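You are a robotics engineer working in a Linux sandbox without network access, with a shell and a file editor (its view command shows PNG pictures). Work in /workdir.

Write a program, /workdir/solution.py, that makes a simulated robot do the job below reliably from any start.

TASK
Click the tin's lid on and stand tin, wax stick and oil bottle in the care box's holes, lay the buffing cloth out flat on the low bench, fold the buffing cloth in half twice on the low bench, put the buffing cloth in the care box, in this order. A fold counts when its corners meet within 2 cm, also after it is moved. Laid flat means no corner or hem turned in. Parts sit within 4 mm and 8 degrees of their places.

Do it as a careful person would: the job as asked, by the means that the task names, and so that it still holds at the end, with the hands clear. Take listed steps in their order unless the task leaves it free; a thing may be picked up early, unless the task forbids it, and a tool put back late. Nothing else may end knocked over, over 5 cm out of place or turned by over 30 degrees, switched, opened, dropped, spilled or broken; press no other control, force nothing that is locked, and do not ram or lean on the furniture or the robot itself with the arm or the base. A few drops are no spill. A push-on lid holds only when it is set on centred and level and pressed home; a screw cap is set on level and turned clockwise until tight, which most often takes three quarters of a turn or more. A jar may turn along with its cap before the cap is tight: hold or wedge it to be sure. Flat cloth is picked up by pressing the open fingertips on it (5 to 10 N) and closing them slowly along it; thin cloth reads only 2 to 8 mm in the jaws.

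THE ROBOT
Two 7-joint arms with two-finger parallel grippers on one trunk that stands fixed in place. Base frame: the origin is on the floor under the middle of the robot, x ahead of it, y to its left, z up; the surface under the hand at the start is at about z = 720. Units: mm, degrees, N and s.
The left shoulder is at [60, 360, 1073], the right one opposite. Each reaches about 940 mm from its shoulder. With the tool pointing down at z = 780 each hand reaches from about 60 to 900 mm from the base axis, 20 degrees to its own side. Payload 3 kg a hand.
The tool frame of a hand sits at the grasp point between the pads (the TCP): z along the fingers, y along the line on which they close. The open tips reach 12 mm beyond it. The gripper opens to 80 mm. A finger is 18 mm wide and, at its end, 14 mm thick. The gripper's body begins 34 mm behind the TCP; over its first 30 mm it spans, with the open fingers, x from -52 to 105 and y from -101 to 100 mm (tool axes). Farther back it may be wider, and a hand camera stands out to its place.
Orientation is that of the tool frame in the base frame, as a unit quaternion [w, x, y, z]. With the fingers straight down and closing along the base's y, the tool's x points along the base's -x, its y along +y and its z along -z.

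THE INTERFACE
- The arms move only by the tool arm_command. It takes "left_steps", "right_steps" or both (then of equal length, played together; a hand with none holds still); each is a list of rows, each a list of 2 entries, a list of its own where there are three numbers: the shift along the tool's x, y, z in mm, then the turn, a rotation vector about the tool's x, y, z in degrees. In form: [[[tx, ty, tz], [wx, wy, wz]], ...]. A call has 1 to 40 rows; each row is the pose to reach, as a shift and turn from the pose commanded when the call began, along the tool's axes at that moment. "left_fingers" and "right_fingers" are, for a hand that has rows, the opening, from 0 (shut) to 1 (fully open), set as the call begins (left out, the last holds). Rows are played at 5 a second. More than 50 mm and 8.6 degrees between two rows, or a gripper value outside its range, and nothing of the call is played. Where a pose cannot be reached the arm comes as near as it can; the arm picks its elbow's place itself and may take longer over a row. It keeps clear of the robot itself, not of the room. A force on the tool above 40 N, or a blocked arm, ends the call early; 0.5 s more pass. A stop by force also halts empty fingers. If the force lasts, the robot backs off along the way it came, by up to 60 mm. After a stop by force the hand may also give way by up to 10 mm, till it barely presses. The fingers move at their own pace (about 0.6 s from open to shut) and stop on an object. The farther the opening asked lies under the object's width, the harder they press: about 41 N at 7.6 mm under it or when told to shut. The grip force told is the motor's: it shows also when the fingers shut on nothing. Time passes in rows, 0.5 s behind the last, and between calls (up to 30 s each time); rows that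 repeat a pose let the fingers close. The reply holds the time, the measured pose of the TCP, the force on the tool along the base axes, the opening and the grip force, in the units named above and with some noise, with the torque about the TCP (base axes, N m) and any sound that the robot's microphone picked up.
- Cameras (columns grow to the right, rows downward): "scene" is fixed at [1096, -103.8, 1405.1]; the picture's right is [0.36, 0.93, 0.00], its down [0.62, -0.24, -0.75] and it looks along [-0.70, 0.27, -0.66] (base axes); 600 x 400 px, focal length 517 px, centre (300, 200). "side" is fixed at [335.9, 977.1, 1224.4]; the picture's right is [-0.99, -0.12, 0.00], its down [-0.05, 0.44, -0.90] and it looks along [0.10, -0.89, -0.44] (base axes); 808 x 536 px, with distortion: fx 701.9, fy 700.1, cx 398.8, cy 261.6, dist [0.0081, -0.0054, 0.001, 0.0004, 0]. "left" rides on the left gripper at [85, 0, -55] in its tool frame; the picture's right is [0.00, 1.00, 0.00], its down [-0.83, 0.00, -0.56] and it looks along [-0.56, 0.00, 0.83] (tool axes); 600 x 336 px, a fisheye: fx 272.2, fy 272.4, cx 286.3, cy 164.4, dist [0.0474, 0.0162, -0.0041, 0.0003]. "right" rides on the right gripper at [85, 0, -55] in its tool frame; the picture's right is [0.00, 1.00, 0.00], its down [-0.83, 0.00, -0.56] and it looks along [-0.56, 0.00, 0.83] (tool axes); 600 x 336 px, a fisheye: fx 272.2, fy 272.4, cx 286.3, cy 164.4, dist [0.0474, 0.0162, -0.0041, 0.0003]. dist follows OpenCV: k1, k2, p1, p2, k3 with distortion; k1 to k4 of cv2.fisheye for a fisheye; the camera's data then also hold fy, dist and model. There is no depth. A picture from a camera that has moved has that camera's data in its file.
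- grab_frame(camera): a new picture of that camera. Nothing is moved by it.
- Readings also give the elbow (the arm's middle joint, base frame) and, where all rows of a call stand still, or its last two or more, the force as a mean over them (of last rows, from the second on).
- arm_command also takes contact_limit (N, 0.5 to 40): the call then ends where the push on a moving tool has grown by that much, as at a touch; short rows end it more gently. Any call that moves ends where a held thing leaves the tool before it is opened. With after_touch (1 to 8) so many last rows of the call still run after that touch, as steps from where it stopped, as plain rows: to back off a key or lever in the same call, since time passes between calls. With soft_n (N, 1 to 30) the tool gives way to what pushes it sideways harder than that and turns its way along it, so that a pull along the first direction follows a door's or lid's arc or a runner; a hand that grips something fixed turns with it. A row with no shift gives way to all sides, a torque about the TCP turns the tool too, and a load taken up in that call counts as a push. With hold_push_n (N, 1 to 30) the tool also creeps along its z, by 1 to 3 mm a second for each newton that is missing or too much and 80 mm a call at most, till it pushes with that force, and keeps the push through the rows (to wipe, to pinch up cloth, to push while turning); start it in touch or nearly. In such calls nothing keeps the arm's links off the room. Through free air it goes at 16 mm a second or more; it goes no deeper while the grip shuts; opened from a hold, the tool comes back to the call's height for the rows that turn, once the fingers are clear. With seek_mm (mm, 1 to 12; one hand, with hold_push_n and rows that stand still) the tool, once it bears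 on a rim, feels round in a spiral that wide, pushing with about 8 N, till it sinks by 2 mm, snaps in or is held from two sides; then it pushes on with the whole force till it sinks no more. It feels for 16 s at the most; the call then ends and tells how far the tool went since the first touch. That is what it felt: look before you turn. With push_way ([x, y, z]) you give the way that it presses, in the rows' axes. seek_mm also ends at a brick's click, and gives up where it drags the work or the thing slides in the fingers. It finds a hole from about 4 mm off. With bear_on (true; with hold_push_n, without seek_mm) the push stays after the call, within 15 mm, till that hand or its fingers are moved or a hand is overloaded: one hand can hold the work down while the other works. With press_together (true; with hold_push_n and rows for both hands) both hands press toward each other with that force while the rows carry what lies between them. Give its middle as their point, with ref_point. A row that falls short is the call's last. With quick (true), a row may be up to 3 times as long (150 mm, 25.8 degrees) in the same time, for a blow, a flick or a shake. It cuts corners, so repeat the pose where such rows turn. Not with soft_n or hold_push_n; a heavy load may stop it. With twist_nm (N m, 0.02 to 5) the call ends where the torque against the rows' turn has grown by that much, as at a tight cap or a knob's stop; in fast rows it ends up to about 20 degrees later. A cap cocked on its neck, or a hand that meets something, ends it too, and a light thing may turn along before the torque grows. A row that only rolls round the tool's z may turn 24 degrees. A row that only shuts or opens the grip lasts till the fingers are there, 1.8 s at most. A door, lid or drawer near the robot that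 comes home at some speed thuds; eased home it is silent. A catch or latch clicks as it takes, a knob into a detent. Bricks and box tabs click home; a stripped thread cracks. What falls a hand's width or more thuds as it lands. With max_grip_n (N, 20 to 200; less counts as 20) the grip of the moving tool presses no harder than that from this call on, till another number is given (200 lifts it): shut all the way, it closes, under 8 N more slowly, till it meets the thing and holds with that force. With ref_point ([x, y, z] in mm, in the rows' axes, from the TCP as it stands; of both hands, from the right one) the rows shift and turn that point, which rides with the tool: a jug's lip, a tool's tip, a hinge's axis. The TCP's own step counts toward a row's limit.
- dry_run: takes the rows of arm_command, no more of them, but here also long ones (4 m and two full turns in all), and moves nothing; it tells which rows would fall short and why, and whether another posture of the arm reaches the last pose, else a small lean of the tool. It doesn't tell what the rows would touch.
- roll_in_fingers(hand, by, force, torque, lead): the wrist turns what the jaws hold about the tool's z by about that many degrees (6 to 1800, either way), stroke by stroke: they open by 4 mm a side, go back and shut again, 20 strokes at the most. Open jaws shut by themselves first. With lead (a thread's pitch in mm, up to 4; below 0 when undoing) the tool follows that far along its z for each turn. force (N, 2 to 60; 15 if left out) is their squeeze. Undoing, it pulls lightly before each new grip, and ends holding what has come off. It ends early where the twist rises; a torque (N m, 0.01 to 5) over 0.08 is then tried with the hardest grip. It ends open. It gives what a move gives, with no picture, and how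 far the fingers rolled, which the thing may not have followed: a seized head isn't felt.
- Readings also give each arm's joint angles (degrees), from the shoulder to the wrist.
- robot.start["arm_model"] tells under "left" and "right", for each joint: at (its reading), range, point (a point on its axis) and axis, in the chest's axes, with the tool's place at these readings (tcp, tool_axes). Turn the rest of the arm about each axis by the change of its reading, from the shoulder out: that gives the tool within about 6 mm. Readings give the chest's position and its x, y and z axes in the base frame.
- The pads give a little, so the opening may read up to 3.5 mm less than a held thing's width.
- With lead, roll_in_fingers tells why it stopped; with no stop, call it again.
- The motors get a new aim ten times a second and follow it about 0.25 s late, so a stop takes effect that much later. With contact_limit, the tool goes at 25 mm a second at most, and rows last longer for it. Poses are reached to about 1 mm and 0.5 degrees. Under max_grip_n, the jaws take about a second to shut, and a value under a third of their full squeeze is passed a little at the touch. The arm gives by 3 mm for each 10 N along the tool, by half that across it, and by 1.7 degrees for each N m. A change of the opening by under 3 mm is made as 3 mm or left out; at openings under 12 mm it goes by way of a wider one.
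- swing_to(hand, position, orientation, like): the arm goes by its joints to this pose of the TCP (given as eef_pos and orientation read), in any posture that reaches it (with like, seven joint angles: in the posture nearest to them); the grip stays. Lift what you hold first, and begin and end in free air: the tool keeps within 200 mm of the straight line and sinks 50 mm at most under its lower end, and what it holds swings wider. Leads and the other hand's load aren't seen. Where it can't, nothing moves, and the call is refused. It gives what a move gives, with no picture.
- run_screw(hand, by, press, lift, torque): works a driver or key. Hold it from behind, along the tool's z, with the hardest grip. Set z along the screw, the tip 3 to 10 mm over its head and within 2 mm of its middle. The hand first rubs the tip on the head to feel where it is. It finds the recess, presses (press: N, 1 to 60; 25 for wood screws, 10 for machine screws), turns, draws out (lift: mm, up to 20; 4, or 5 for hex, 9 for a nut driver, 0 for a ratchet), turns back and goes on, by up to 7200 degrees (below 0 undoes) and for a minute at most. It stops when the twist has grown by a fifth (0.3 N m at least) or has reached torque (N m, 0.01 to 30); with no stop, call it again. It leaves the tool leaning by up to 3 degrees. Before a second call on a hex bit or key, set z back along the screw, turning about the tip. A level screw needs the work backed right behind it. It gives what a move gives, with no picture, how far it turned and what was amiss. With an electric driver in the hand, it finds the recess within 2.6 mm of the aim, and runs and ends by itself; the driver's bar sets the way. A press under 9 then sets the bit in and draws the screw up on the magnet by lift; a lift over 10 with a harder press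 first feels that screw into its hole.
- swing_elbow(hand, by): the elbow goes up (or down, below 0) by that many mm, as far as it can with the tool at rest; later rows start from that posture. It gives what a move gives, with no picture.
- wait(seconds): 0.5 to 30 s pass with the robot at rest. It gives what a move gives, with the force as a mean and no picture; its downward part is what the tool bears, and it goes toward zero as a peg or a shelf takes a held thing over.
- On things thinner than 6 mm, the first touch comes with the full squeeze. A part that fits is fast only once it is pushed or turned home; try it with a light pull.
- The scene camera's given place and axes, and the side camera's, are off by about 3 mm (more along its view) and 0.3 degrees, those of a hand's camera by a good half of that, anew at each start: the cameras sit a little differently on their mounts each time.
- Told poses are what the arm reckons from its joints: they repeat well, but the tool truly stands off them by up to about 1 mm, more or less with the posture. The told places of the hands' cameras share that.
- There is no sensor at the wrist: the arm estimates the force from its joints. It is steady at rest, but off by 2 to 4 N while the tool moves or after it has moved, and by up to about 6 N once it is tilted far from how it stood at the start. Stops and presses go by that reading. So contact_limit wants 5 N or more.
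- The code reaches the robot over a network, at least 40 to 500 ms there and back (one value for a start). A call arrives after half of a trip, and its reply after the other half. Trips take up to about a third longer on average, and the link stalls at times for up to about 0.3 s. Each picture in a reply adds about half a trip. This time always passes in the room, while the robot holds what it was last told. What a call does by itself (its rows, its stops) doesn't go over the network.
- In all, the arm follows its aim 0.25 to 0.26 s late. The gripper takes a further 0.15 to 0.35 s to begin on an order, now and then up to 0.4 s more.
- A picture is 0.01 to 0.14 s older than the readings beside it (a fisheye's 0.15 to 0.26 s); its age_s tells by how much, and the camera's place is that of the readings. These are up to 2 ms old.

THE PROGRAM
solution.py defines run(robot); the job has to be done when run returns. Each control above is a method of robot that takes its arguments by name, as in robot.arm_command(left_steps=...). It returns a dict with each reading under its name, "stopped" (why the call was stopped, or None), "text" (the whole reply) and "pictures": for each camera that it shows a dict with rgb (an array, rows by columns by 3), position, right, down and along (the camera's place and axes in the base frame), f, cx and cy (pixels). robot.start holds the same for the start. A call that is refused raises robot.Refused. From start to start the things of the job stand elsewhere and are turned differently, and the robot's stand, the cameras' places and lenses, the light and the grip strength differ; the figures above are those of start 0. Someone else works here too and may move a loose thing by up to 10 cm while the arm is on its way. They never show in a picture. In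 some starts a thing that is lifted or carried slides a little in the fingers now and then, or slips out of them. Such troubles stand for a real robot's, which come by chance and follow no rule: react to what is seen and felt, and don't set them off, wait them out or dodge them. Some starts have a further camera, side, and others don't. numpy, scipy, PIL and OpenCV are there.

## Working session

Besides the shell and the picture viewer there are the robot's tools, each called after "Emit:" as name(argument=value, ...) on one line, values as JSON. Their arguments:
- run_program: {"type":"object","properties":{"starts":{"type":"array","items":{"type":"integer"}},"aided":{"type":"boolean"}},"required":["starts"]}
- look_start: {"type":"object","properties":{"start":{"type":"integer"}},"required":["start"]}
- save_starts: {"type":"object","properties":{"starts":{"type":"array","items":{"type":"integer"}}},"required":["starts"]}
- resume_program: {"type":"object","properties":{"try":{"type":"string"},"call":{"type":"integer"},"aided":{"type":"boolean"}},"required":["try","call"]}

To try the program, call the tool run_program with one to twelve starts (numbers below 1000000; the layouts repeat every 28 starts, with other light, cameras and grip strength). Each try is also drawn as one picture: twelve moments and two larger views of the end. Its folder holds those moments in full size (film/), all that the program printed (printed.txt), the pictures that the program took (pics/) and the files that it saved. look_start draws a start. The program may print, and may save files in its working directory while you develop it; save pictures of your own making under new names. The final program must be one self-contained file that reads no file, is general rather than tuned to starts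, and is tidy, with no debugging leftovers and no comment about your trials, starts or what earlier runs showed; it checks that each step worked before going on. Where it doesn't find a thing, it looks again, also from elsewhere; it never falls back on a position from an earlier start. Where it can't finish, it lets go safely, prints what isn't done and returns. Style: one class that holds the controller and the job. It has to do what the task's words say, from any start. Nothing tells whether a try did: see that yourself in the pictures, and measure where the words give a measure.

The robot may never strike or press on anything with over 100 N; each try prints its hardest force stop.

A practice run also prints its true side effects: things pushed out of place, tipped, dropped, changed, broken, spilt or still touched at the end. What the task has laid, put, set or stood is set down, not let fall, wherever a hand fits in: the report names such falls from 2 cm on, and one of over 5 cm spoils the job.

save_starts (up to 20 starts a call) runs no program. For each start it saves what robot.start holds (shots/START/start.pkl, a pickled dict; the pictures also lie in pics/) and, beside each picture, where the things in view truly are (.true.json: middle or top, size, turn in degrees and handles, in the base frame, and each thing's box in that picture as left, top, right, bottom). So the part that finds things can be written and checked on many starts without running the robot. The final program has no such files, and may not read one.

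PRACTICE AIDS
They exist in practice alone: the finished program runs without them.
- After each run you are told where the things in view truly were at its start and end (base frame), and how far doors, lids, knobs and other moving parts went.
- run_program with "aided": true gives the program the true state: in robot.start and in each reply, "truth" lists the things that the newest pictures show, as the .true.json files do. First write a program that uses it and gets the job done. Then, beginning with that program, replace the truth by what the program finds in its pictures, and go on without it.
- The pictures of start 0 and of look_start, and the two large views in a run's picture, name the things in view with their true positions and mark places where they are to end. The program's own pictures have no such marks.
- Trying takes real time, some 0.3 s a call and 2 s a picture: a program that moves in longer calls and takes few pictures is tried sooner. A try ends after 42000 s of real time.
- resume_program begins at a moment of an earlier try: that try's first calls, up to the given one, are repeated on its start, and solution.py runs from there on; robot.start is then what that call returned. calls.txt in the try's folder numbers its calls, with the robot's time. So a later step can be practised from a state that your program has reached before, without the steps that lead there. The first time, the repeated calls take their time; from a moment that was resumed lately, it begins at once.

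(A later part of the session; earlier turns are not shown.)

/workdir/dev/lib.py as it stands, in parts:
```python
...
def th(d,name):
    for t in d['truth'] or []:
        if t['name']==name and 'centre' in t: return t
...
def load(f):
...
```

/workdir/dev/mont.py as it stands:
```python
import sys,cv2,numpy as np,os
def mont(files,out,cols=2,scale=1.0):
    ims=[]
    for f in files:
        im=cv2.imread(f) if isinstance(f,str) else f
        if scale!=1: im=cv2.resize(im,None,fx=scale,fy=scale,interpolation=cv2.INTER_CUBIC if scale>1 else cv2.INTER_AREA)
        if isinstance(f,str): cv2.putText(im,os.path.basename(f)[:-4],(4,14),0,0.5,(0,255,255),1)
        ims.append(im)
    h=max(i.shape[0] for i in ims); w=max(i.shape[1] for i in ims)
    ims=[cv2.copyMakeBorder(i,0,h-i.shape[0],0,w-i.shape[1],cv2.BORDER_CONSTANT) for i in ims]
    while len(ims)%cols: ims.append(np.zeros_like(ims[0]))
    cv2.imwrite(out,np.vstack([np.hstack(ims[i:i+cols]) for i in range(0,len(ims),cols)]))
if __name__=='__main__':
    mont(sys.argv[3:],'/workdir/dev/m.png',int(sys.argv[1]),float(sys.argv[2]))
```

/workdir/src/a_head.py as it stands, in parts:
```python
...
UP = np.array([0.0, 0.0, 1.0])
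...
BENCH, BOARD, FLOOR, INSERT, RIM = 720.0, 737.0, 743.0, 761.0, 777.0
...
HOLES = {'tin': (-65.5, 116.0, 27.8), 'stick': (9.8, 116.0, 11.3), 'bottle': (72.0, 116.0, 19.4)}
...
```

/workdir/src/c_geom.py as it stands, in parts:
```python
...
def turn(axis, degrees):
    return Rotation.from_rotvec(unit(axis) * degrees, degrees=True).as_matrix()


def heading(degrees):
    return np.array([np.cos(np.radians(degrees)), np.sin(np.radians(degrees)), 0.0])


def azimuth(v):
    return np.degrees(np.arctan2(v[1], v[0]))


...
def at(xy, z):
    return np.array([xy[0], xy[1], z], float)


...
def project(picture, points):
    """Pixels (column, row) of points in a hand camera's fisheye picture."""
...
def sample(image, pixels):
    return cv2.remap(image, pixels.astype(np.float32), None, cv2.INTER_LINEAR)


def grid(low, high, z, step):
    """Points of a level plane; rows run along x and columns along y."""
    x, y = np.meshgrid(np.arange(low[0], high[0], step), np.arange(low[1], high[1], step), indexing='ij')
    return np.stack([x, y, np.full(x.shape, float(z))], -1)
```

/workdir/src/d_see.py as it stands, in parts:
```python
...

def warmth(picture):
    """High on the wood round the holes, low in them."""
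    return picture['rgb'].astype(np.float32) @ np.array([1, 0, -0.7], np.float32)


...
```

View /workdir/dev/m.png

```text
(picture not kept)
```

```bash
cd /workdir
grep -h -E "ERROR|FATAL|sheet area|apex|span" runs/009_start{56,58,61,63,65,66,75,79}/log.txt | cut -c1-150 | head -120
```

```text
ERROR an arm fell short
ERROR stopped in row 5 (left hand): the held thing left the tool; the commanded pose is now the measured one
  sheet area 0.21 [193. 156. 242.  79.] stray 40
    apex [618. 372. 722.] from held 269 length 350
    span 282
  sheet area 0.56 [305. 201. 318. 165.] stray 28
    span 284
  sheet area 0.62 [333. 157. 356. 234.] stray 27
    span 333
  sheet area 0.60 [345. 161. 366. 236.] stray 39
ERROR a corner of the cloth cannot be pinched
  sheet area 0.59 [352. 158. 368. 227.] stray 35
ERROR a corner of the cloth cannot be pinched
ERROR stopped in row 20 (left hand): the held thing left the tool; the commanded pose is now the measured one
ERROR an arm fell short
  sheet area 0.17 [144. 173. 203.  92.] stray 34
ERROR an arm fell short
  sheet area 0.29 [386.  45. 384.  46.] stray 122
ERROR an arm fell short
  sheet area 0.39 [388.  65. 406.  56.] stray 162
ERROR an arm fell short
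  sheet area 0.39 [359.  48. 370.  80.] stray 122
ERROR an arm fell short
  sheet area 0.48 [344. 100. 299. 245.] stray 57
    span 334
  sheet area 0.19 [190.  57. 229. 159.] stray 32
    apex [652. 300. 722.] from held 312 length 402
ERROR a corner of the cloth cannot be pinched
  sheet area 0.45 [349.  55. 300. 257.] stray 49
ERROR a corner of the cloth cannot be pinched
  sheet area 0.35 [ 95. 270. 155. 261.] stray 62
    apex [627. 267. 722.] from held 275 length 424
ERROR a corner of the cloth cannot be pinched
FATAL ^^^^^^^^^^^^^^^^^^^^^^^^^^^^^^^^^^^^^^^^^^^^^^^^^^^^
ERROR an arm fell short
  sheet area 0.16 [233.  57. 253.  96.] stray 73
    apex [653. 362. 722.] from held 319 length 440
ERROR a corner of the cloth cannot be pinched
FATAL ^^^^^^^^^^^^^^^^^^^^^^^^^^^^^^^^^^^^^^^^^^^^^^^^^^^^
ERROR an arm fell short
  sheet area 0.26 [197. 168. 255. 101.] stray 49
ERROR an arm fell short
  sheet area 0.37 [376.  49. 285. 247.] stray 39
ERROR an arm fell short
  sheet area 0.33 [398.  48. 404.  38.] stray 103
ERROR an arm fell short
  sheet area 0.36 [409.   4. 397.  82.] stray 110
ERROR an arm fell short
  sheet area 0.35 [386.  84. 412.  26.] stray 106
ERROR the lowest corner of the cloth was not caught
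ERROR stopped in row 4 (left hand): the held thing left the tool; the commanded pose is now the measured one
  sheet area 0.25 [222.  92. 256. 143.] stray 35
    apex [683. 261. 722.] from held 321 length 426
    span 327
  sheet area 0.61 [348. 232. 336. 197.] stray 17
  sheet area 0.98 [348. 339. 334. 340.] stray 16
    span 311
  sheet area 0.73 [353. 246. 324. 234.] stray 27
  sheet area 0.98 [331. 342. 354. 336.] stray 15
    span 327
FATAL 8, in take_near_corners
ERROR an arm fell short
  sheet area 0.22 [228.  66. 249. 122.] stray 51
    apex [640. 306. 722.] from held 280 length 410
    span 313
  sheet area 0.49 [251. 228. 330. 202.] stray 43
    apex [671. 259. 722.] from held 292 length 447
ERROR stopped in row 3 (left hand): the held thing left the tool; the commanded pose is now the measured one
FATAL hand: pose for hand, pose in self.spread(450, 770, 250, 350).items() if hand in holding}, step=30)
ERROR an arm fell short
  sheet area 0.23 [187. 115. 278. 100.] stray 40
    apex [602. 432. 722.] from held 293 length 327
ERROR a corner of the cloth cannot be pinched
  sheet area 0.34 [242. 257. 237. 114.] stray 29
    apex [560. 486. 722.] from held 307 length 358
    span 319
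  sheet area 0.28 [357. 188. 294.  78.] stray 61
ERROR the lowest corner of the cloth was not caught
  sheet area 0.28 [352. 182. 326.  76.] stray 59
    apex [676. 349. 722.] from held 309 length 443
ERROR a corner of the cloth cannot be pinched
FATAL ^^^^^^^^^^^^^^^^^^^^^^^^^^^^^^^^^^^^^^^^^^^^^^^^^^^^
```

```bash
cd /workdir; cat > dev/boxtrack.py <<'EOF'
exec(open('/workdir/dev/lib.py').read())
for d in sorted(glob.glob(f'runs/{sys.argv[1]}_start*')):
    prev={}
    for f in sorted(glob.glob(d+'/p*.pkl')):
        x=pickle.load(open(f,'rb'))
        for n in sys.argv[2:]:
            t=th(x,n)
            if t:
                c=np.array(t['centre'])
                if n in prev and np.linalg.norm(c-prev[n][0])>2: print(d[-7:],n,prev[n][1],os.path.basename(f),'t',x['last']['clock'],prev[n][0],'->',c,t.get('yaw'))
                prev[n]=c,os.path.basename(f)
EOF
python dev/boxtrack.py 009 'care box' 'care kit board' 'folded orange t-shirt' | grep -v shirt; python dev/boxtrack.py 008 'care box'; python dev/boxtrack.py 007 'care box'; grep -n -E "t=2[0-9][0-9]\." runs/009_start60/log.txt | cut -c1-190 | sed -n 5,45p
```

```text
start60 care box p146_close_tin.pkl p163_pick.pkl t 290.6 [450. -80. 757.] -> [ 356. -114.  757.] -75.0
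start60 care kit board p146_close_tin.pkl p163_pick.pkl t 290.6 [450. -30. 735.] -> [344. -66. 735.] -76.0
start60 care box p221_stow.pkl p238_catch_lowest_corner.pkl t 460.1 [ 356. -113.  757.] -> [ 352. -100.  757.] -76.0
120:  #123 l t=211.1 rt=472 n=2  at [697.  72. 747.] err [-0.9 -0.1 -0.3] 0.0 F [-1.  2. -1.] op 71.4 J [39, 64, -7, 71, -42, 67, -50]  
121:  #124 l t=212.4 rt=474 n=3  at [688.  48. 770.] err [-0.4 -0.  -0.5] 0.2 F [-1.  1.  1.] op 71.4 J [41, 62, -6, 71, -42, 70, -50]  
122:  #125 l t=214.0 rt=477 n=4  at [688.  48. 879.] err [-0.5  0.2 -0.6] 0.2 F [-2.  1.  1.] op 71.4 J [41, 50, -6, 76, -41, 75, -55]  
123:  #126 l t=215.3 rt=479 n=3  at [688.  48. 950.] err [-1.2  0.2 -0.4] 0.2 F [-1.  1.  1.] op 71.4 J [42, 44, -6, 76, -41, 79, -59]  
124:  #127 l t=217.6 rt=483 n=1 swing at [ 544.  120. 1000.] err [-0.1 -0.1 -0.2] 0.3 F [-2.  2.  1.] op 71.4 J [34, 3, -8, 126, 0, 51, -4]  
125:  #129 l t=221.4 rt=490 n=14  at [698.  76. 913.] err [-0.1 -0.2 -0.7] 0.4 F [-1. -1.  1.] op 80.0 J [30, 40, -3, 83, -18, 64, -63]  
127:  #132 l t=226.7 rt=500 n=20  at [692.  69. 914.] err [ 0.3 -0.5 -0.1] 0.4 F [-2.  2.  1.] op 80.0 J [29, 48, -10, 68, 17, 82, 25]  
129:  #135 l t=229.2 rt=507 n=6  at [610.  70. 934.] err [-0.3 -0.1 -0.3] 0.5 F [-2.  2.  1.] op 80.0 J [42, 22, -15, 111, 7, 47, 23]  
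133:  #138 l t=234.2 rt=519 n=10  at [439. 138. 811.] err [-0.3  0.6  0.5] 0.1 F [-2.  1.  2.] op 80.0 J [38, 14, -7, 148, 5, 18, -18]  
136:  #140 l t=236.0 rt=524 n=3  at [438. 139. 785.] err [-0.7  0.5  0.7] 0.1 F [-2.  1.  1.] op 73.0 J [37, 19, -5, 148, 7, 14, -20]  
137:  #141 l t=237.1 rt=527 n=2  at [439. 138. 784.] err [-0.3 -0.5 -0.1] 0.1 F [-2.  1.  1.] op 73.0 J [37, 19, -5, 147, 7, 14, -20]  
138:  #142 l t=239.1 rt=530 n=4 contac at [439. 138. 752.] err [ 0.4 -0.  -0.1] 0.3 F [-2.  1.  1.] op 73.0 J [37, 25, -4, 146, 11, 10, -23]  
139:  #143 l t=241.3 rt=537 n=3  at [439. 138. 752.] err [0.  0.1 0.2] 0.2 F [-2.  1.  1.] op 53.4 J [37, 25, -4, 146, 11, 10, -23]  
141:  #145 l t=245.8 rt=550 n=17  at [697.  66. 828.] err [-0.3 -0.5  0.6] 0.3 F [-1.  2.  2.] op 53.4 J [32, 45, -8, 89, 8, 46, -25]  
144:  #147 l t=247.8 rt=557 n=4  at [696.  66. 778.] err [-0.5 -0.6  0.6] 0.3 F [-4.  0.  1.] op 53.4 J [31, 50, -7, 88, 9, 42, -25]  
145:  #148 l t=249.0 rt=560 n=2  at [697.  66. 777.] err [ 0.2 -0.1 -0.4] 0.3 F [-2.  2.  2.] op 53.4 J [31, 50, -7, 88, 9, 43, -25]  
146:  #149 l t=251.0 rt=566 n=8 contac at [698.  65. 768.] err [ 0.7 -0.8 13. ] 0.3 F [-2.  1.  0.] op 53.4 J [31, 51, -7, 87, 9, 42, -25] stopped in row 6 (left hand): the force on the tool
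148:  #150 l t=268.5 rt=645 n=3 hold_p,seek_m at [697.  65. 762.] err [-0.5 -0.2 -5.7] 1.2 F [-1. -0. 10.] op 53.4 J [30, 52, -6, 87, 8, 41, -26]  {'the left tool went since the first touch'
150:  #151 l t=270.8 rt=654 n=8 hold_p at [698.  65. 761.] err [ 0.5 -0.1 -1.4] 1.0 F [-10.   4.  31.] op 53.4 J [30, 52, -6, 87, 8, 41, -25]  {'heard': 'snap'}
153:  #153 l t=275.4 rt=678 n=17  at [385.  33. 818.] err [ -2.   -0.6 -13.5] 0.6 F [-0.  2.  4.] op 53.4 J [45, 15, 0, 145, 0, 20, -17]  
156:  #155 l t=280.2 rt=707 n=19  at [668.  67. 775.] err [ 0.5 -1.4 -1.4] 0.1 F [-0. -0. -2.] op 53.4 J [31, 46, -6, 96, 7, 38, -41]  
157:  #156 l t=282.1 rt=716 n=7 contac at [667.  68. 761.] err [ 0.1 -0.8 12.2] 0.1 F [-1. -1.  1.] op 53.4 J [31, 48, -5, 96, 7, 37, -41] stopped in row 6 (left hand): the force on the tool
158:  #157 l t=283.4 rt=720 n=2  at [667.  68. 761.] err [ 0.  -0.2  0. ] 0.0 F [-1. -1.  2.] op 73.4 J [31, 48, -5, 96, 7, 37, -41]  
159:  #158 l t=284.7 rt=723 n=3  at [666.  68. 797.] err [-0.7  0.2  0.3] 0.0 F [-0.  1.  1.] op 73.4 J [31, 43, -6, 97, 6, 40, -41]  
160:  #159 l t=286.1 rt=725 n=3  at [667.  69. 900.] err [-0.2  0.8  0.3] 0.0 F [-2.  1.  1.] op 79.5 J [31, 33, -6, 98, 4, 49, -40]  
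161:  #160 r t=287.4 rt=728 n=1  at [ 500. -360. 1100.] err [0.1 0.8 0.1] 0.2 F [-0.  2. -0.] op 80.0 J [1, -20, -1, 136, 0, 64, 0]  
163:  #162 l t=290.6 rt=735 n=11  at [666.  70. 822.] err [-0.5  0.7  0.3] 0.4 F [-4. -0.  0.] op 79.5 J [40, 42, -16, 98, 16, 43, 16]  
166:  #164 l t=292.5 rt=740 n=3  at [669.  68. 794.] err [0.3 0.4 0.6] 0.4 F [1. 0. 1.] op 69.4 J [39, 45, -15, 96, 16, 41, 16]  
167:  #165 l t=293.6 rt=742 n=2  at [668.  67. 793.] err [-0.7 -0.3 -0.4] 0.3 F [-0.  0.  1.] op 69.4 J [39, 45, -15, 96, 16, 40, 16]  
168:  #166 l t=295.6 rt=745 n=4 contac at [668.  68. 761.] err [-0.6 -0.1 -0.2] 0.4 F [-2.  0.  2.] op 69.4 J [38, 49, -14, 95, 17, 38, 16]  
169:  #167 l t=297.3 rt=750 n=3  at [668.  67. 761.] err [-0.2 -0.1  0. ] 0.0 F [-2.  0.  2.] op 53.8 J [38, 49, -14, 95, 17, 38, 16]  
```

View /workdir/runs/009_start60/film.png

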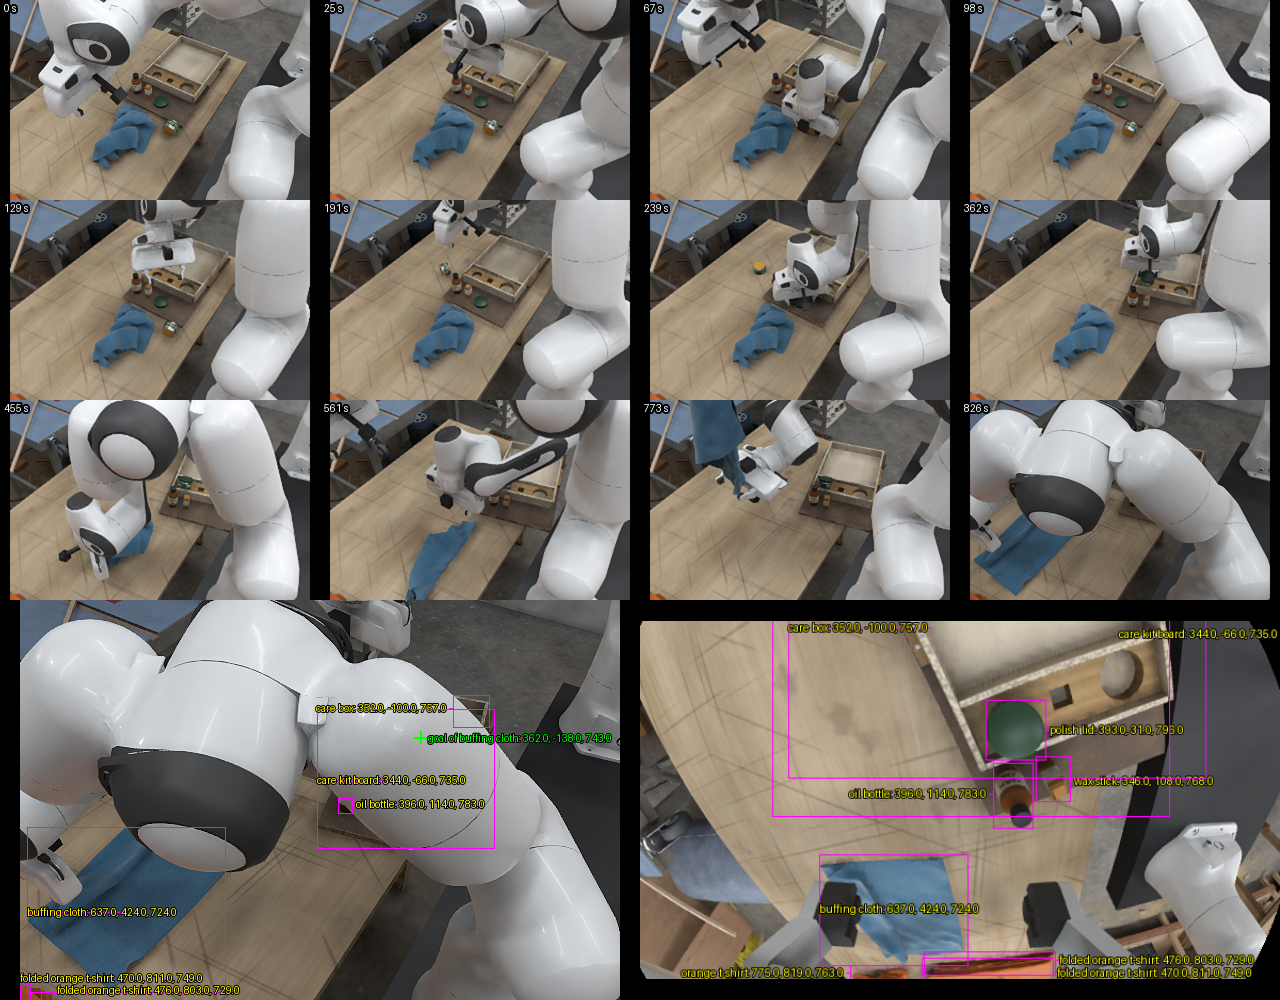

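```bash
cd /workdir; F=""; for d in runs/009_start*; do for n in $(awk '/span/{s=1} s&&/picture left overlook/{print substr($1,2); s=0}' $d/log.txt); do F="$F $(printf "$d/p%03d_overlook.pkl" $n)"; done; done; echo $F | wc -w; python dev/show.py top 4 1.8 $F
```

```text
14
```

View /workdir/dev/m.png

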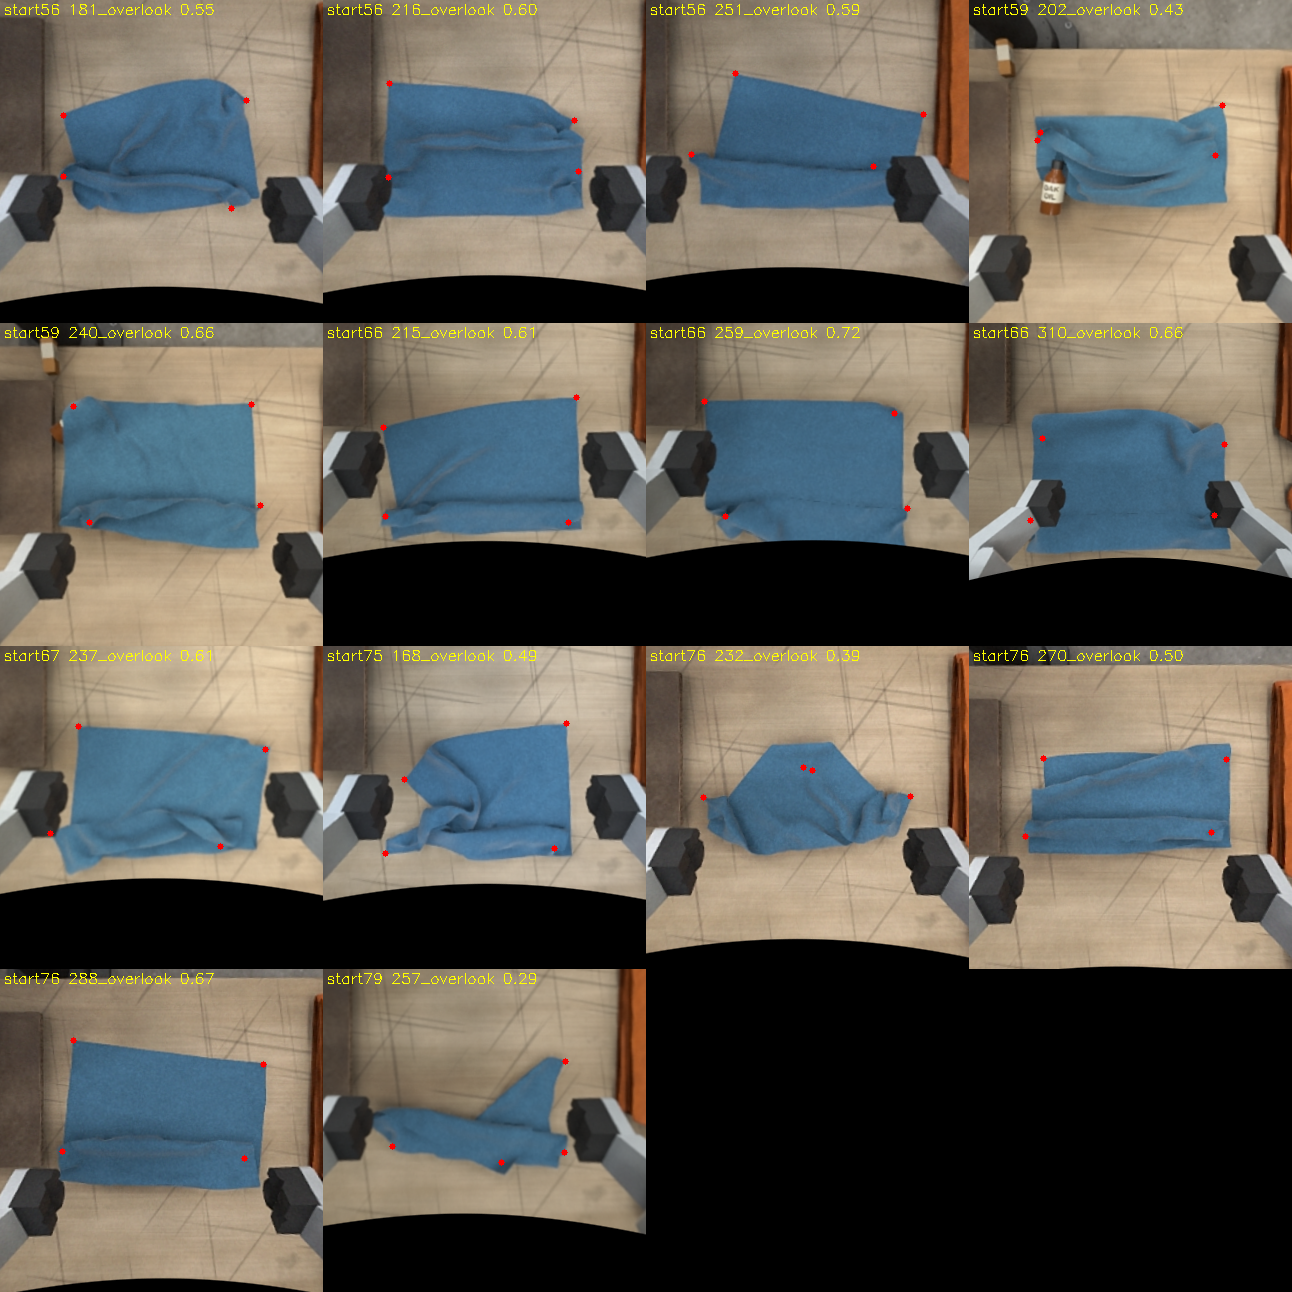

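```bash
cd /workdir; grep -h -o "{'[a-z]* hand out of reach[^}]*}" runs/009_start*/log.txt | cut -c1-330 | sort | uniq | shuf -n 4 --random-source=solution.py; grep -h -o "{'.*" runs/009_start*/log.txt | grep -o "'[a-z ]*':" | sort | uniq -c; cat > dev/rawm.py <<'EOF'
import sys,pickle,cv2,os; sys.path.insert(0,'/workdir/dev')
from mont import mont
ims=[]
for f in sys.argv[3:]:
    o=pickle.load(open(f,'rb'))['pic']['rgb'][:,:,::-1].copy(); cv2.putText(o,f.split('/')[-2][4:]+' '+os.path.basename(f)[1:-4],(3,14),0,0.5,(0,255,255),1); ims.append(o)
mont(ims,'/workdir/dev/m.png',int(sys.argv[1]),float(sys.argv[2]))
EOF
python dev/rawm.py 3 0.7 runs/009_start67/p{003,087,105,124,131,133}_*.pkl runs/009_start60/p*_stow.pkl
```

```text
{'left hand out of reach, approached as far as the arm can': 'row 16 (row 16: the arm would meet the other arm; short by 22.0 mm and 6.0 degrees)', 'stops so far': '2, the hardest at 40 N'}
{'right hand out of reach, approached as far as the arm can': 'row 1 (row 1: the arm would meet the other arm; short by 29.0 mm and 0.0 degrees)', 'stops so far': '1, the hardest at 40 N'}
{'right hand out of reach, approached as far as the arm can': 'row 1 (row 1: the arm would meet the other arm; short by 20.0 mm and 0.0 degrees)'}
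{'right hand out of reach, approached as far as the arm can': 'row 3 (row 3: the arm would meet the other arm; short by 9.0 mm and 0.0 degrees)'}
     12 'a':
     12 'b':
     13 'heard':
      1 'left':
     12 'release':
      4 'right':
     12 'rounds':
     12 'short':
    398 'stops so far':
      5 'the left tool went since the first touch':
     12 'w':
     12 'wipe':
```

View /workdir/dev/m.png

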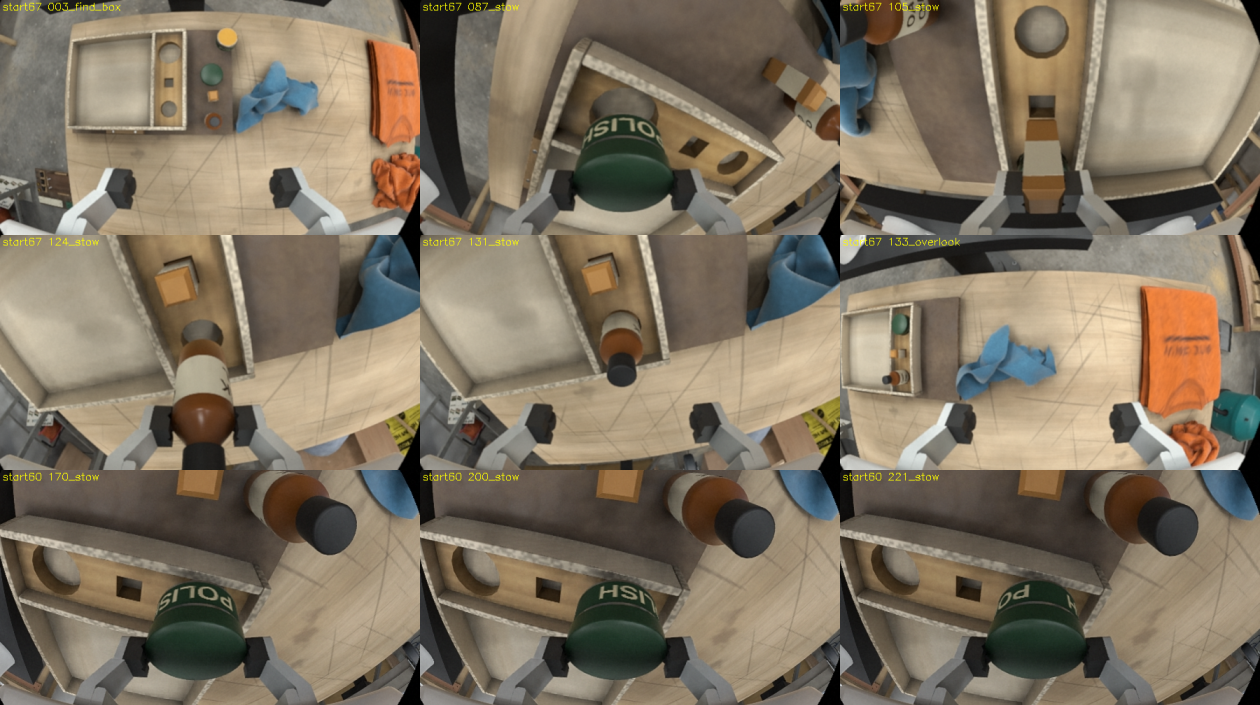

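```bash
cd /workdir; cat > dev/w1.py <<'EOF'
exec(open('/workdir/dev/lib.py').read())
# profile across the wall tops, with the true box pose
prof={}
for d in sorted(glob.glob('runs/009_start*')):
    for f in sorted(glob.glob(d+'/p00[579]_find_box.pkl')):
        x=load(f); t=[t for t in x['truth'] if t['name']=='care box' and 'centre' in t][0]; c=at(t['centre'],0); p=x['pic']
        s=np.arange(-12,12.1,1.0)
        for name,a,b,n in (('+y',(-100,153.5),(100,153.5),(0,1)),('div',(-100,79),(100,79),(0,1)),('+x',(116,90),(116,145),(1,0)),('-x',(-116,90),(-116,145),(-1,0)),('+x2',(116,-50),(116,60),(1,0))):
            P=np.linspace(at(a,777),at(b,777),30)[:,None]+s[None,:,None]*at(n,0)+c
            px=project(p,P); ok=sample(p['clear'],px).min(1)>0.9
            if ok.sum()>5: prof.setdefault(name,[]).append(sample(p['rgb'][...,2].astype(np.float32),px)[ok].mean(0))
for k,v in prof.items(): print(k,len(v),np.mean(v,0).round().astype(int).tolist())
EOF
python dev/w1.py
```

```text
+y 36 [74, 72, 70, 68, 67, 69, 74, 86, 104, 122, 138, 151, 154, 151, 141, 126, 109, 93, 78, 69, 64, 62, 59, 57, 56]
div 36 [108, 107, 106, 105, 104, 104, 105, 111, 120, 129, 136, 142, 145, 144, 139, 127, 112, 98, 85, 78, 75, 72, 71, 71, 71]
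+x 36 [65, 65, 65, 67, 71, 78, 90, 105, 121, 137, 149, 154, 154, 149, 140, 131, 122, 114, 113, 113, 113, 114, 115, 116, 116]
-x 24 [57, 58, 58, 59, 62, 65, 69, 75, 89, 109, 126, 139, 146, 151, 152, 146, 137, 129, 123, 120, 117, 116, 117, 117, 117]
+x2 36 [90, 91, 93, 95, 98, 103, 111, 121, 129, 138, 145, 148, 146, 141, 132, 124, 115, 107, 104, 103, 102, 102, 103, 103, 103]
```

```bash
cd /workdir; python - <<'EOF'
s=open('src/d_see.py').read()
i=s.index('def warmth(picture):')
new='''def shades(picture):
    """Two images: one is high on the wood round the holes and low in them, one is high on the tops of the walls."""
    return np.moveaxis(picture['rgb'].astype(np.float32) @ np.array([[1, 0], [0, 0], [-0.7, 1]], np.float32), -1, 0)


def spot_box(picture):
    """The box's rough pose, by the pattern of its holes and walls; None if it is not in the picture."""
    plane = grid((100, -600), (1000, 600), 0, 2.5)
    views = [sample(image, project(picture, plane + z * UP)) for image, z in zip(shades(picture), (INSERT, RIM))]
    patch = grid((-135, -100), (135, 100), 0, 2.5)
    best = 0.45, None
    for yaw in range(-42, 43, 3):
        axes = turn(UP, yaw)
        x, y, _ = np.moveaxis(patch @ axes, -1, 0)
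        wood = (abs(x) < 112) & (abs(y) < 33.5)
        light = (abs(x) < 120) & (y < 41.5) & ~wood
        for hole_x, _, half in HOLES.values():
            wood &= np.hypot(x - hole_x, y) > half
        likeness = sum(cv2.matchTemplate(view, pattern.astype(np.float32), cv2.TM_CCOEFF_NORMED)
                       for view, pattern in zip(views, (wood, light))) / 2
        i, j = np.unravel_index(likeness.argmax(), likeness.shape)
        if likeness[i, j] > best[0]:
            middle = plane[i, j] + (135, 100, 0) - HOLES['tin'][1] * axes[:, 1]
            best = likeness[i, j], SimpleNamespace(middle=middle, axes=axes)
    log('    spot %.2f' % best[0])  #D
    return best[1]


def box_edges():
    """Points on the rims of the holes and on the edges of the walls' tops, with the ways to their light sides."""
    rims, walls = [], []
    for name, (x, y, half) in HOLES.items():
        for angle in np.arange(0, 360, 7.5) + 3.75:
            normal = heading(90 * round(angle / 90) if name == 'stick' else angle)
            rims.append(((x, y, INSERT) + half * heading(angle) / (heading(angle) @ normal), normal))
    for sign in (-1, 1):
        for edge in (-1, 1):
            walls += [((x, 116 + 37.3 * sign + 4 * edge, RIM), (0, -edge, 0)) for x in range(-105, 106, 7)]
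            walls += [((116 * sign + 4 * edge, y, RIM), (-edge, 0, 0)) for y in (*range(88, 145, 3), *range(0, 70, 6))]
    return [np.array(edges, float).swapaxes(0, 1) for edges in (rims, walls)]


def fit_box(pictures, box):
    """Fits the box in close pictures. If they are several, taken with the hand turned differently, they also tell how
    far the camera sits off its told place. Gives the box's pose, that error and the contrast at the walls."""
    edges = box_edges()

    def contrasts(v, images, width):
        error, totals = np.append(v[3:], (0, 0)), np.zeros((2, 2))
        for picture, pair in zip(pictures, images):
            for total, image, (points, normals) in zip(totals, pair, edges):
                sides = np.stack([points + width * normals, points - width * normals]) @ turn(UP, v[2]).T + at(v, 0)
                pixels = project(picture, sides - error[0] * picture['right'] - error[1] * picture['down'])
                (light, dark), seen = sample(image, pixels), sample(picture['clear'], pixels).min(0)
                total += seen @ np.tanh((light - dark) / 50), seen.sum()
        return totals[:, 0] / np.maximum(totals[:, 1], 60)

    v = np.array([*box.middle[:2], azimuth(box.axes[:, 0]), 0, 0][:5 if len(pictures) > 1 else 3])
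    for width in (4, 2, 1.5):
        images = [[cv2.GaussianBlur(image, (0, 0), 0.6 * width) for image in shades(picture)] for picture in pictures]
        simplex = v + np.vstack([0 * v, np.eye(len(v)) * width / 2])
        v = minimize(lambda w: -contrasts(w, images, width).sum(), v, method='Nelder-Mead',
                     options={'initial_simplex': simplex, 'xatol': 0.03}).x
    return SimpleNamespace(middle=at(v, 0), axes=turn(UP, v[2])), v[3:], contrasts(v, images, 4)[1]
'''
open('src/d_see_old.txt','w').write(s)
open('src/d_see.py','w').write(s[:i]+new)
EOF
mv src/d_see_old.txt dev/d_see_old.py
cat > dev/w2.py <<'EOF'
exec(open('/workdir/dev/lib.py').read())
LOG=[]
def log(*a): LOG.append(a[0])
def truebox(x):
    t=[t for t in x['truth'] if t['name']=='care box' and 'centre' in t]
    return t and SimpleNamespace(middle=at(t[0]['centre'],0),axes=turn(UP,t[0]['yaw']+90))
def err(b,t): return '(%.1f %.1f %.1f)'%(*(b.middle-t.middle)[:2],azimuth(b.axes[:,0])-azimuth(t.axes[:,0]))
for d in sorted(glob.glob('runs/009_start*')):
    X=[load(f) for f in sorted(glob.glob(d+'/p*_find_box.pkl'))]; t=truebox(X[0]); t0=time.time()
    b=spot_box(X[0]['pic']); t1=time.time(); b2,e,c=fit_box([x['pic'] for x in X[1:]],b); t2=time.time()
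    s=f'{d[-2:]} {LOG[-1][-4:]} {err(b,t)} fit {err(b2,t)} {e.round(1)} {c:.2f} {t1-t0:.1f}s {t2-t1:.1f}s |'
    for f in sorted(glob.glob(d+'/p*_stow.pkl'))[:6]:
        x=load(f); b3,_,c=fit_box([x['pic']],b2); s+=f" {'L' if x['load'] else ''}{err(b3,b2)}{c:.2f}"
    s+=' |'
    for f in sorted(glob.glob(d+'/p*_overlook.pkl'))[:1]:
        x=load(f); b=spot_box(x['pic']); t=truebox(x); s+=f' {LOG[-1][-4:]} {b and t and err(b,t)}'
    print(s)
EOF
python dev/w2.py; grep -h "^box" runs/009_start*/log.txt
```

```text
56 0.66 (-2.5 -1.0 0.0) fit (-1.8 0.4 -0.3) [1.2 0.8] 0.81 0.2s 0.2s | L(0.7 -0.3 0.0)0.72 (0.1 -0.2 0.0)0.78 L(-0.3 0.2 0.1)0.59 (0.2 0.2 -0.0)0.89 L(-0.0 1.0 -0.2)0.53 (0.2 0.8 0.0)0.56 | 0.53 []
58 0.67 (-2.5 -3.5 0.0) fit (-2.3 -0.8 -0.3) [-0.1 -0. ] 0.82 0.1s 0.2s | L(0.4 0.1 -0.0)0.67 (-0.0 -0.0 0.1)0.75 L(-0.2 -0.0 0.1)0.59 (0.0 -0.1 0.1)0.87 L(-0.7 0.8 -0.1)0.57 (-0.5 0.7 -0.0)0.54 | 0.51 []
59 0.59 (-2.5 -1.0 0.0) fit (-1.4 0.6 -0.2) [0.2 2.3] 0.81 0.2s 0.2s | L(0.1 -0.7 -0.2)0.50 (-0.2 -0.5 -0.1)0.76 | 0.60 []
60 0.64 (2.5 -3.5 0.0) fit (1.1 -0.2 -0.0) [ 3. -1.] 0.81 0.1s 0.2s | L(0.6 5.9 -2.6)-0.00 L(1.6 5.7 -5.3)0.01 L(12.6 9.8 -7.4)0.04 | 0.52 []
61 0.57 (-2.5 -3.5 0.0) fit (-0.5 0.5 -0.1) [1.2 0.6] 0.70 0.1s 0.2s | L(-1.7 -0.7 -0.0)0.44 (-1.0 -0.7 0.0)0.57 L(-0.5 -0.1 -0.1)0.61 (-4.3 0.1 -0.1)0.87 L(0.0 -0.1 0.6)0.49 (-0.7 0.1 0.6)0.49 | 0.50 (0.0 -3.5 0.0)
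63 0.63 (0.0 -1.0 0.0) fit (-1.2 1.8 0.0) [ 1.1 -1.5] 0.78 0.1s 0.1s | L(0.3 1.0 0.0)0.67 (0.2 1.0 0.0)0.72 L(-0.4 0.9 -0.1)0.59 (-1.2 0.9 -0.3)0.77 L(-0.1 0.9 -0.1)0.49 (-0.8 0.8 -0.1)0.51 | 0.51 (0.0 -1.0 0.0)
65 0.65 (0.0 -3.5 0.0) fit (0.5 -0.1 -0.1) [1.9 1. ] 0.79 0.1s 0.2s | L(0.5 -0.1 0.0)0.64 (-0.1 -0.4 -0.1)0.73 L(-0.7 0.3 -0.2)0.58 (-0.1 0.2 -0.1)0.85 L(-0.9 0.9 -0.3)0.52 (0.3 1.0 0.0)0.55 | 0.50 []
66 0.57 (0.0 -1.0 0.0) fit (0.2 -0.1 -0.3) [ 0.1 -0.5] 0.77 0.1s 0.2s | L(0.8 -0.7 -0.0)0.67 (0.1 -0.6 -0.1)0.75 L(0.3 0.2 0.1)0.59 (-0.5 -0.0 -0.1)0.78 L(-0.1 0.3 -0.1)0.52 (-0.6 0.5 -0.0)0.52 | 0.49 (-2.5 -1.0 0.0)
67 0.64 (2.5 1.5 0.0) fit (-0.5 -0.3 0.1) [-0.7 -2.5] 0.82 0.2s 0.2s | L(-0.2 0.3 -0.0)0.71 (-0.4 0.5 -0.0)0.77 L(0.6 -0.4 0.2)0.69 (0.5 -0.1 0.1)0.90 L(-0.6 0.9 -0.2)0.55 (-0.7 0.7 -0.3)0.56 | 0.52 (0.0 1.5 0.0)
75 0.67 (2.5 1.5 0.0) fit (-0.3 1.1 -0.2) [-2.1 -2.2] 0.84 0.2s 0.2s | L(-0.2 0.3 0.1)0.70 (-0.4 0.5 0.0)0.75 L(0.6 0.1 0.2)0.65 (1.2 0.0 0.1)0.90 L(-0.9 0.9 -0.5)0.54 (-1.1 0.7 -0.3)0.54 | 0.55 (0.0 1.5 0.0)
76 0.58 (0.0 -1.0 0.0) fit (0.2 1.5 0.2) [0.2 0.4] 0.80 0.2s 0.2s | L(1.2 -0.0 0.0)0.67 (0.4 0.1 -0.1)0.74 L(1.6 0.3 0.2)0.59 (1.1 0.2 -0.3)0.77 L(0.3 -0.3 0.1)0.51 (-0.3 -0.3 0.1)0.53 | 0.50 []
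79 0.67 (-2.5 -1.0 0.0) fit (-1.2 0.5 -0.0) [0.2 0.8] 0.77 0.2s 0.2s | L(0.3 -0.1 0.0)0.59 (-0.2 -0.0 0.1)0.71 L(0.3 -0.4 0.5)0.54 (0.1 0.0 0.1)0.83 L(-1.5 0.8 -0.4)0.51 (-0.9 0.8 -0.3)0.52 | 0.52 []
box [498.7 -79.9   0. ] -0.2 camera [1.2 0.8] contrast 0.45
box [498.2  18.9   0. ] -0.2 camera [ 0.  -0.2] contrast 0.48
box [499.1 -29.7   0. ] 0.0 camera [0.2 2.2] contrast 0.52
box [451.8 -80.5   0. ] 0.2 camera [ 3.  -1.3] contrast 0.48
box [ 449.3 -179.8    0. ] -0.0 camera [1.1 0.7] contrast 0.39
box [ 499.5 -128.5    0. ] 0.2 camera [ 1.1 -1.6] contrast 0.48
box [450.8  19.7   0. ] -0.1 camera [1.9 0.9] contrast 0.47
box [ 450.7 -180.4    0. ] -0.1 camera [ 0.1 -0.6] contrast 0.45
box [ 449.8 -130.6    0. ] 0.2 camera [-0.7 -2.6] contrast 0.50
box [ 450.3 -129.2    0. ] 0.0 camera [-2.  -2.4] contrast 0.49
box [500.5 -28.8   0. ] 0.3 camera [0.2 0.4] contrast 0.49
box [449.3 -79.8   0. ] 0.1 camera [0.3 0.6] contrast 0.40
```

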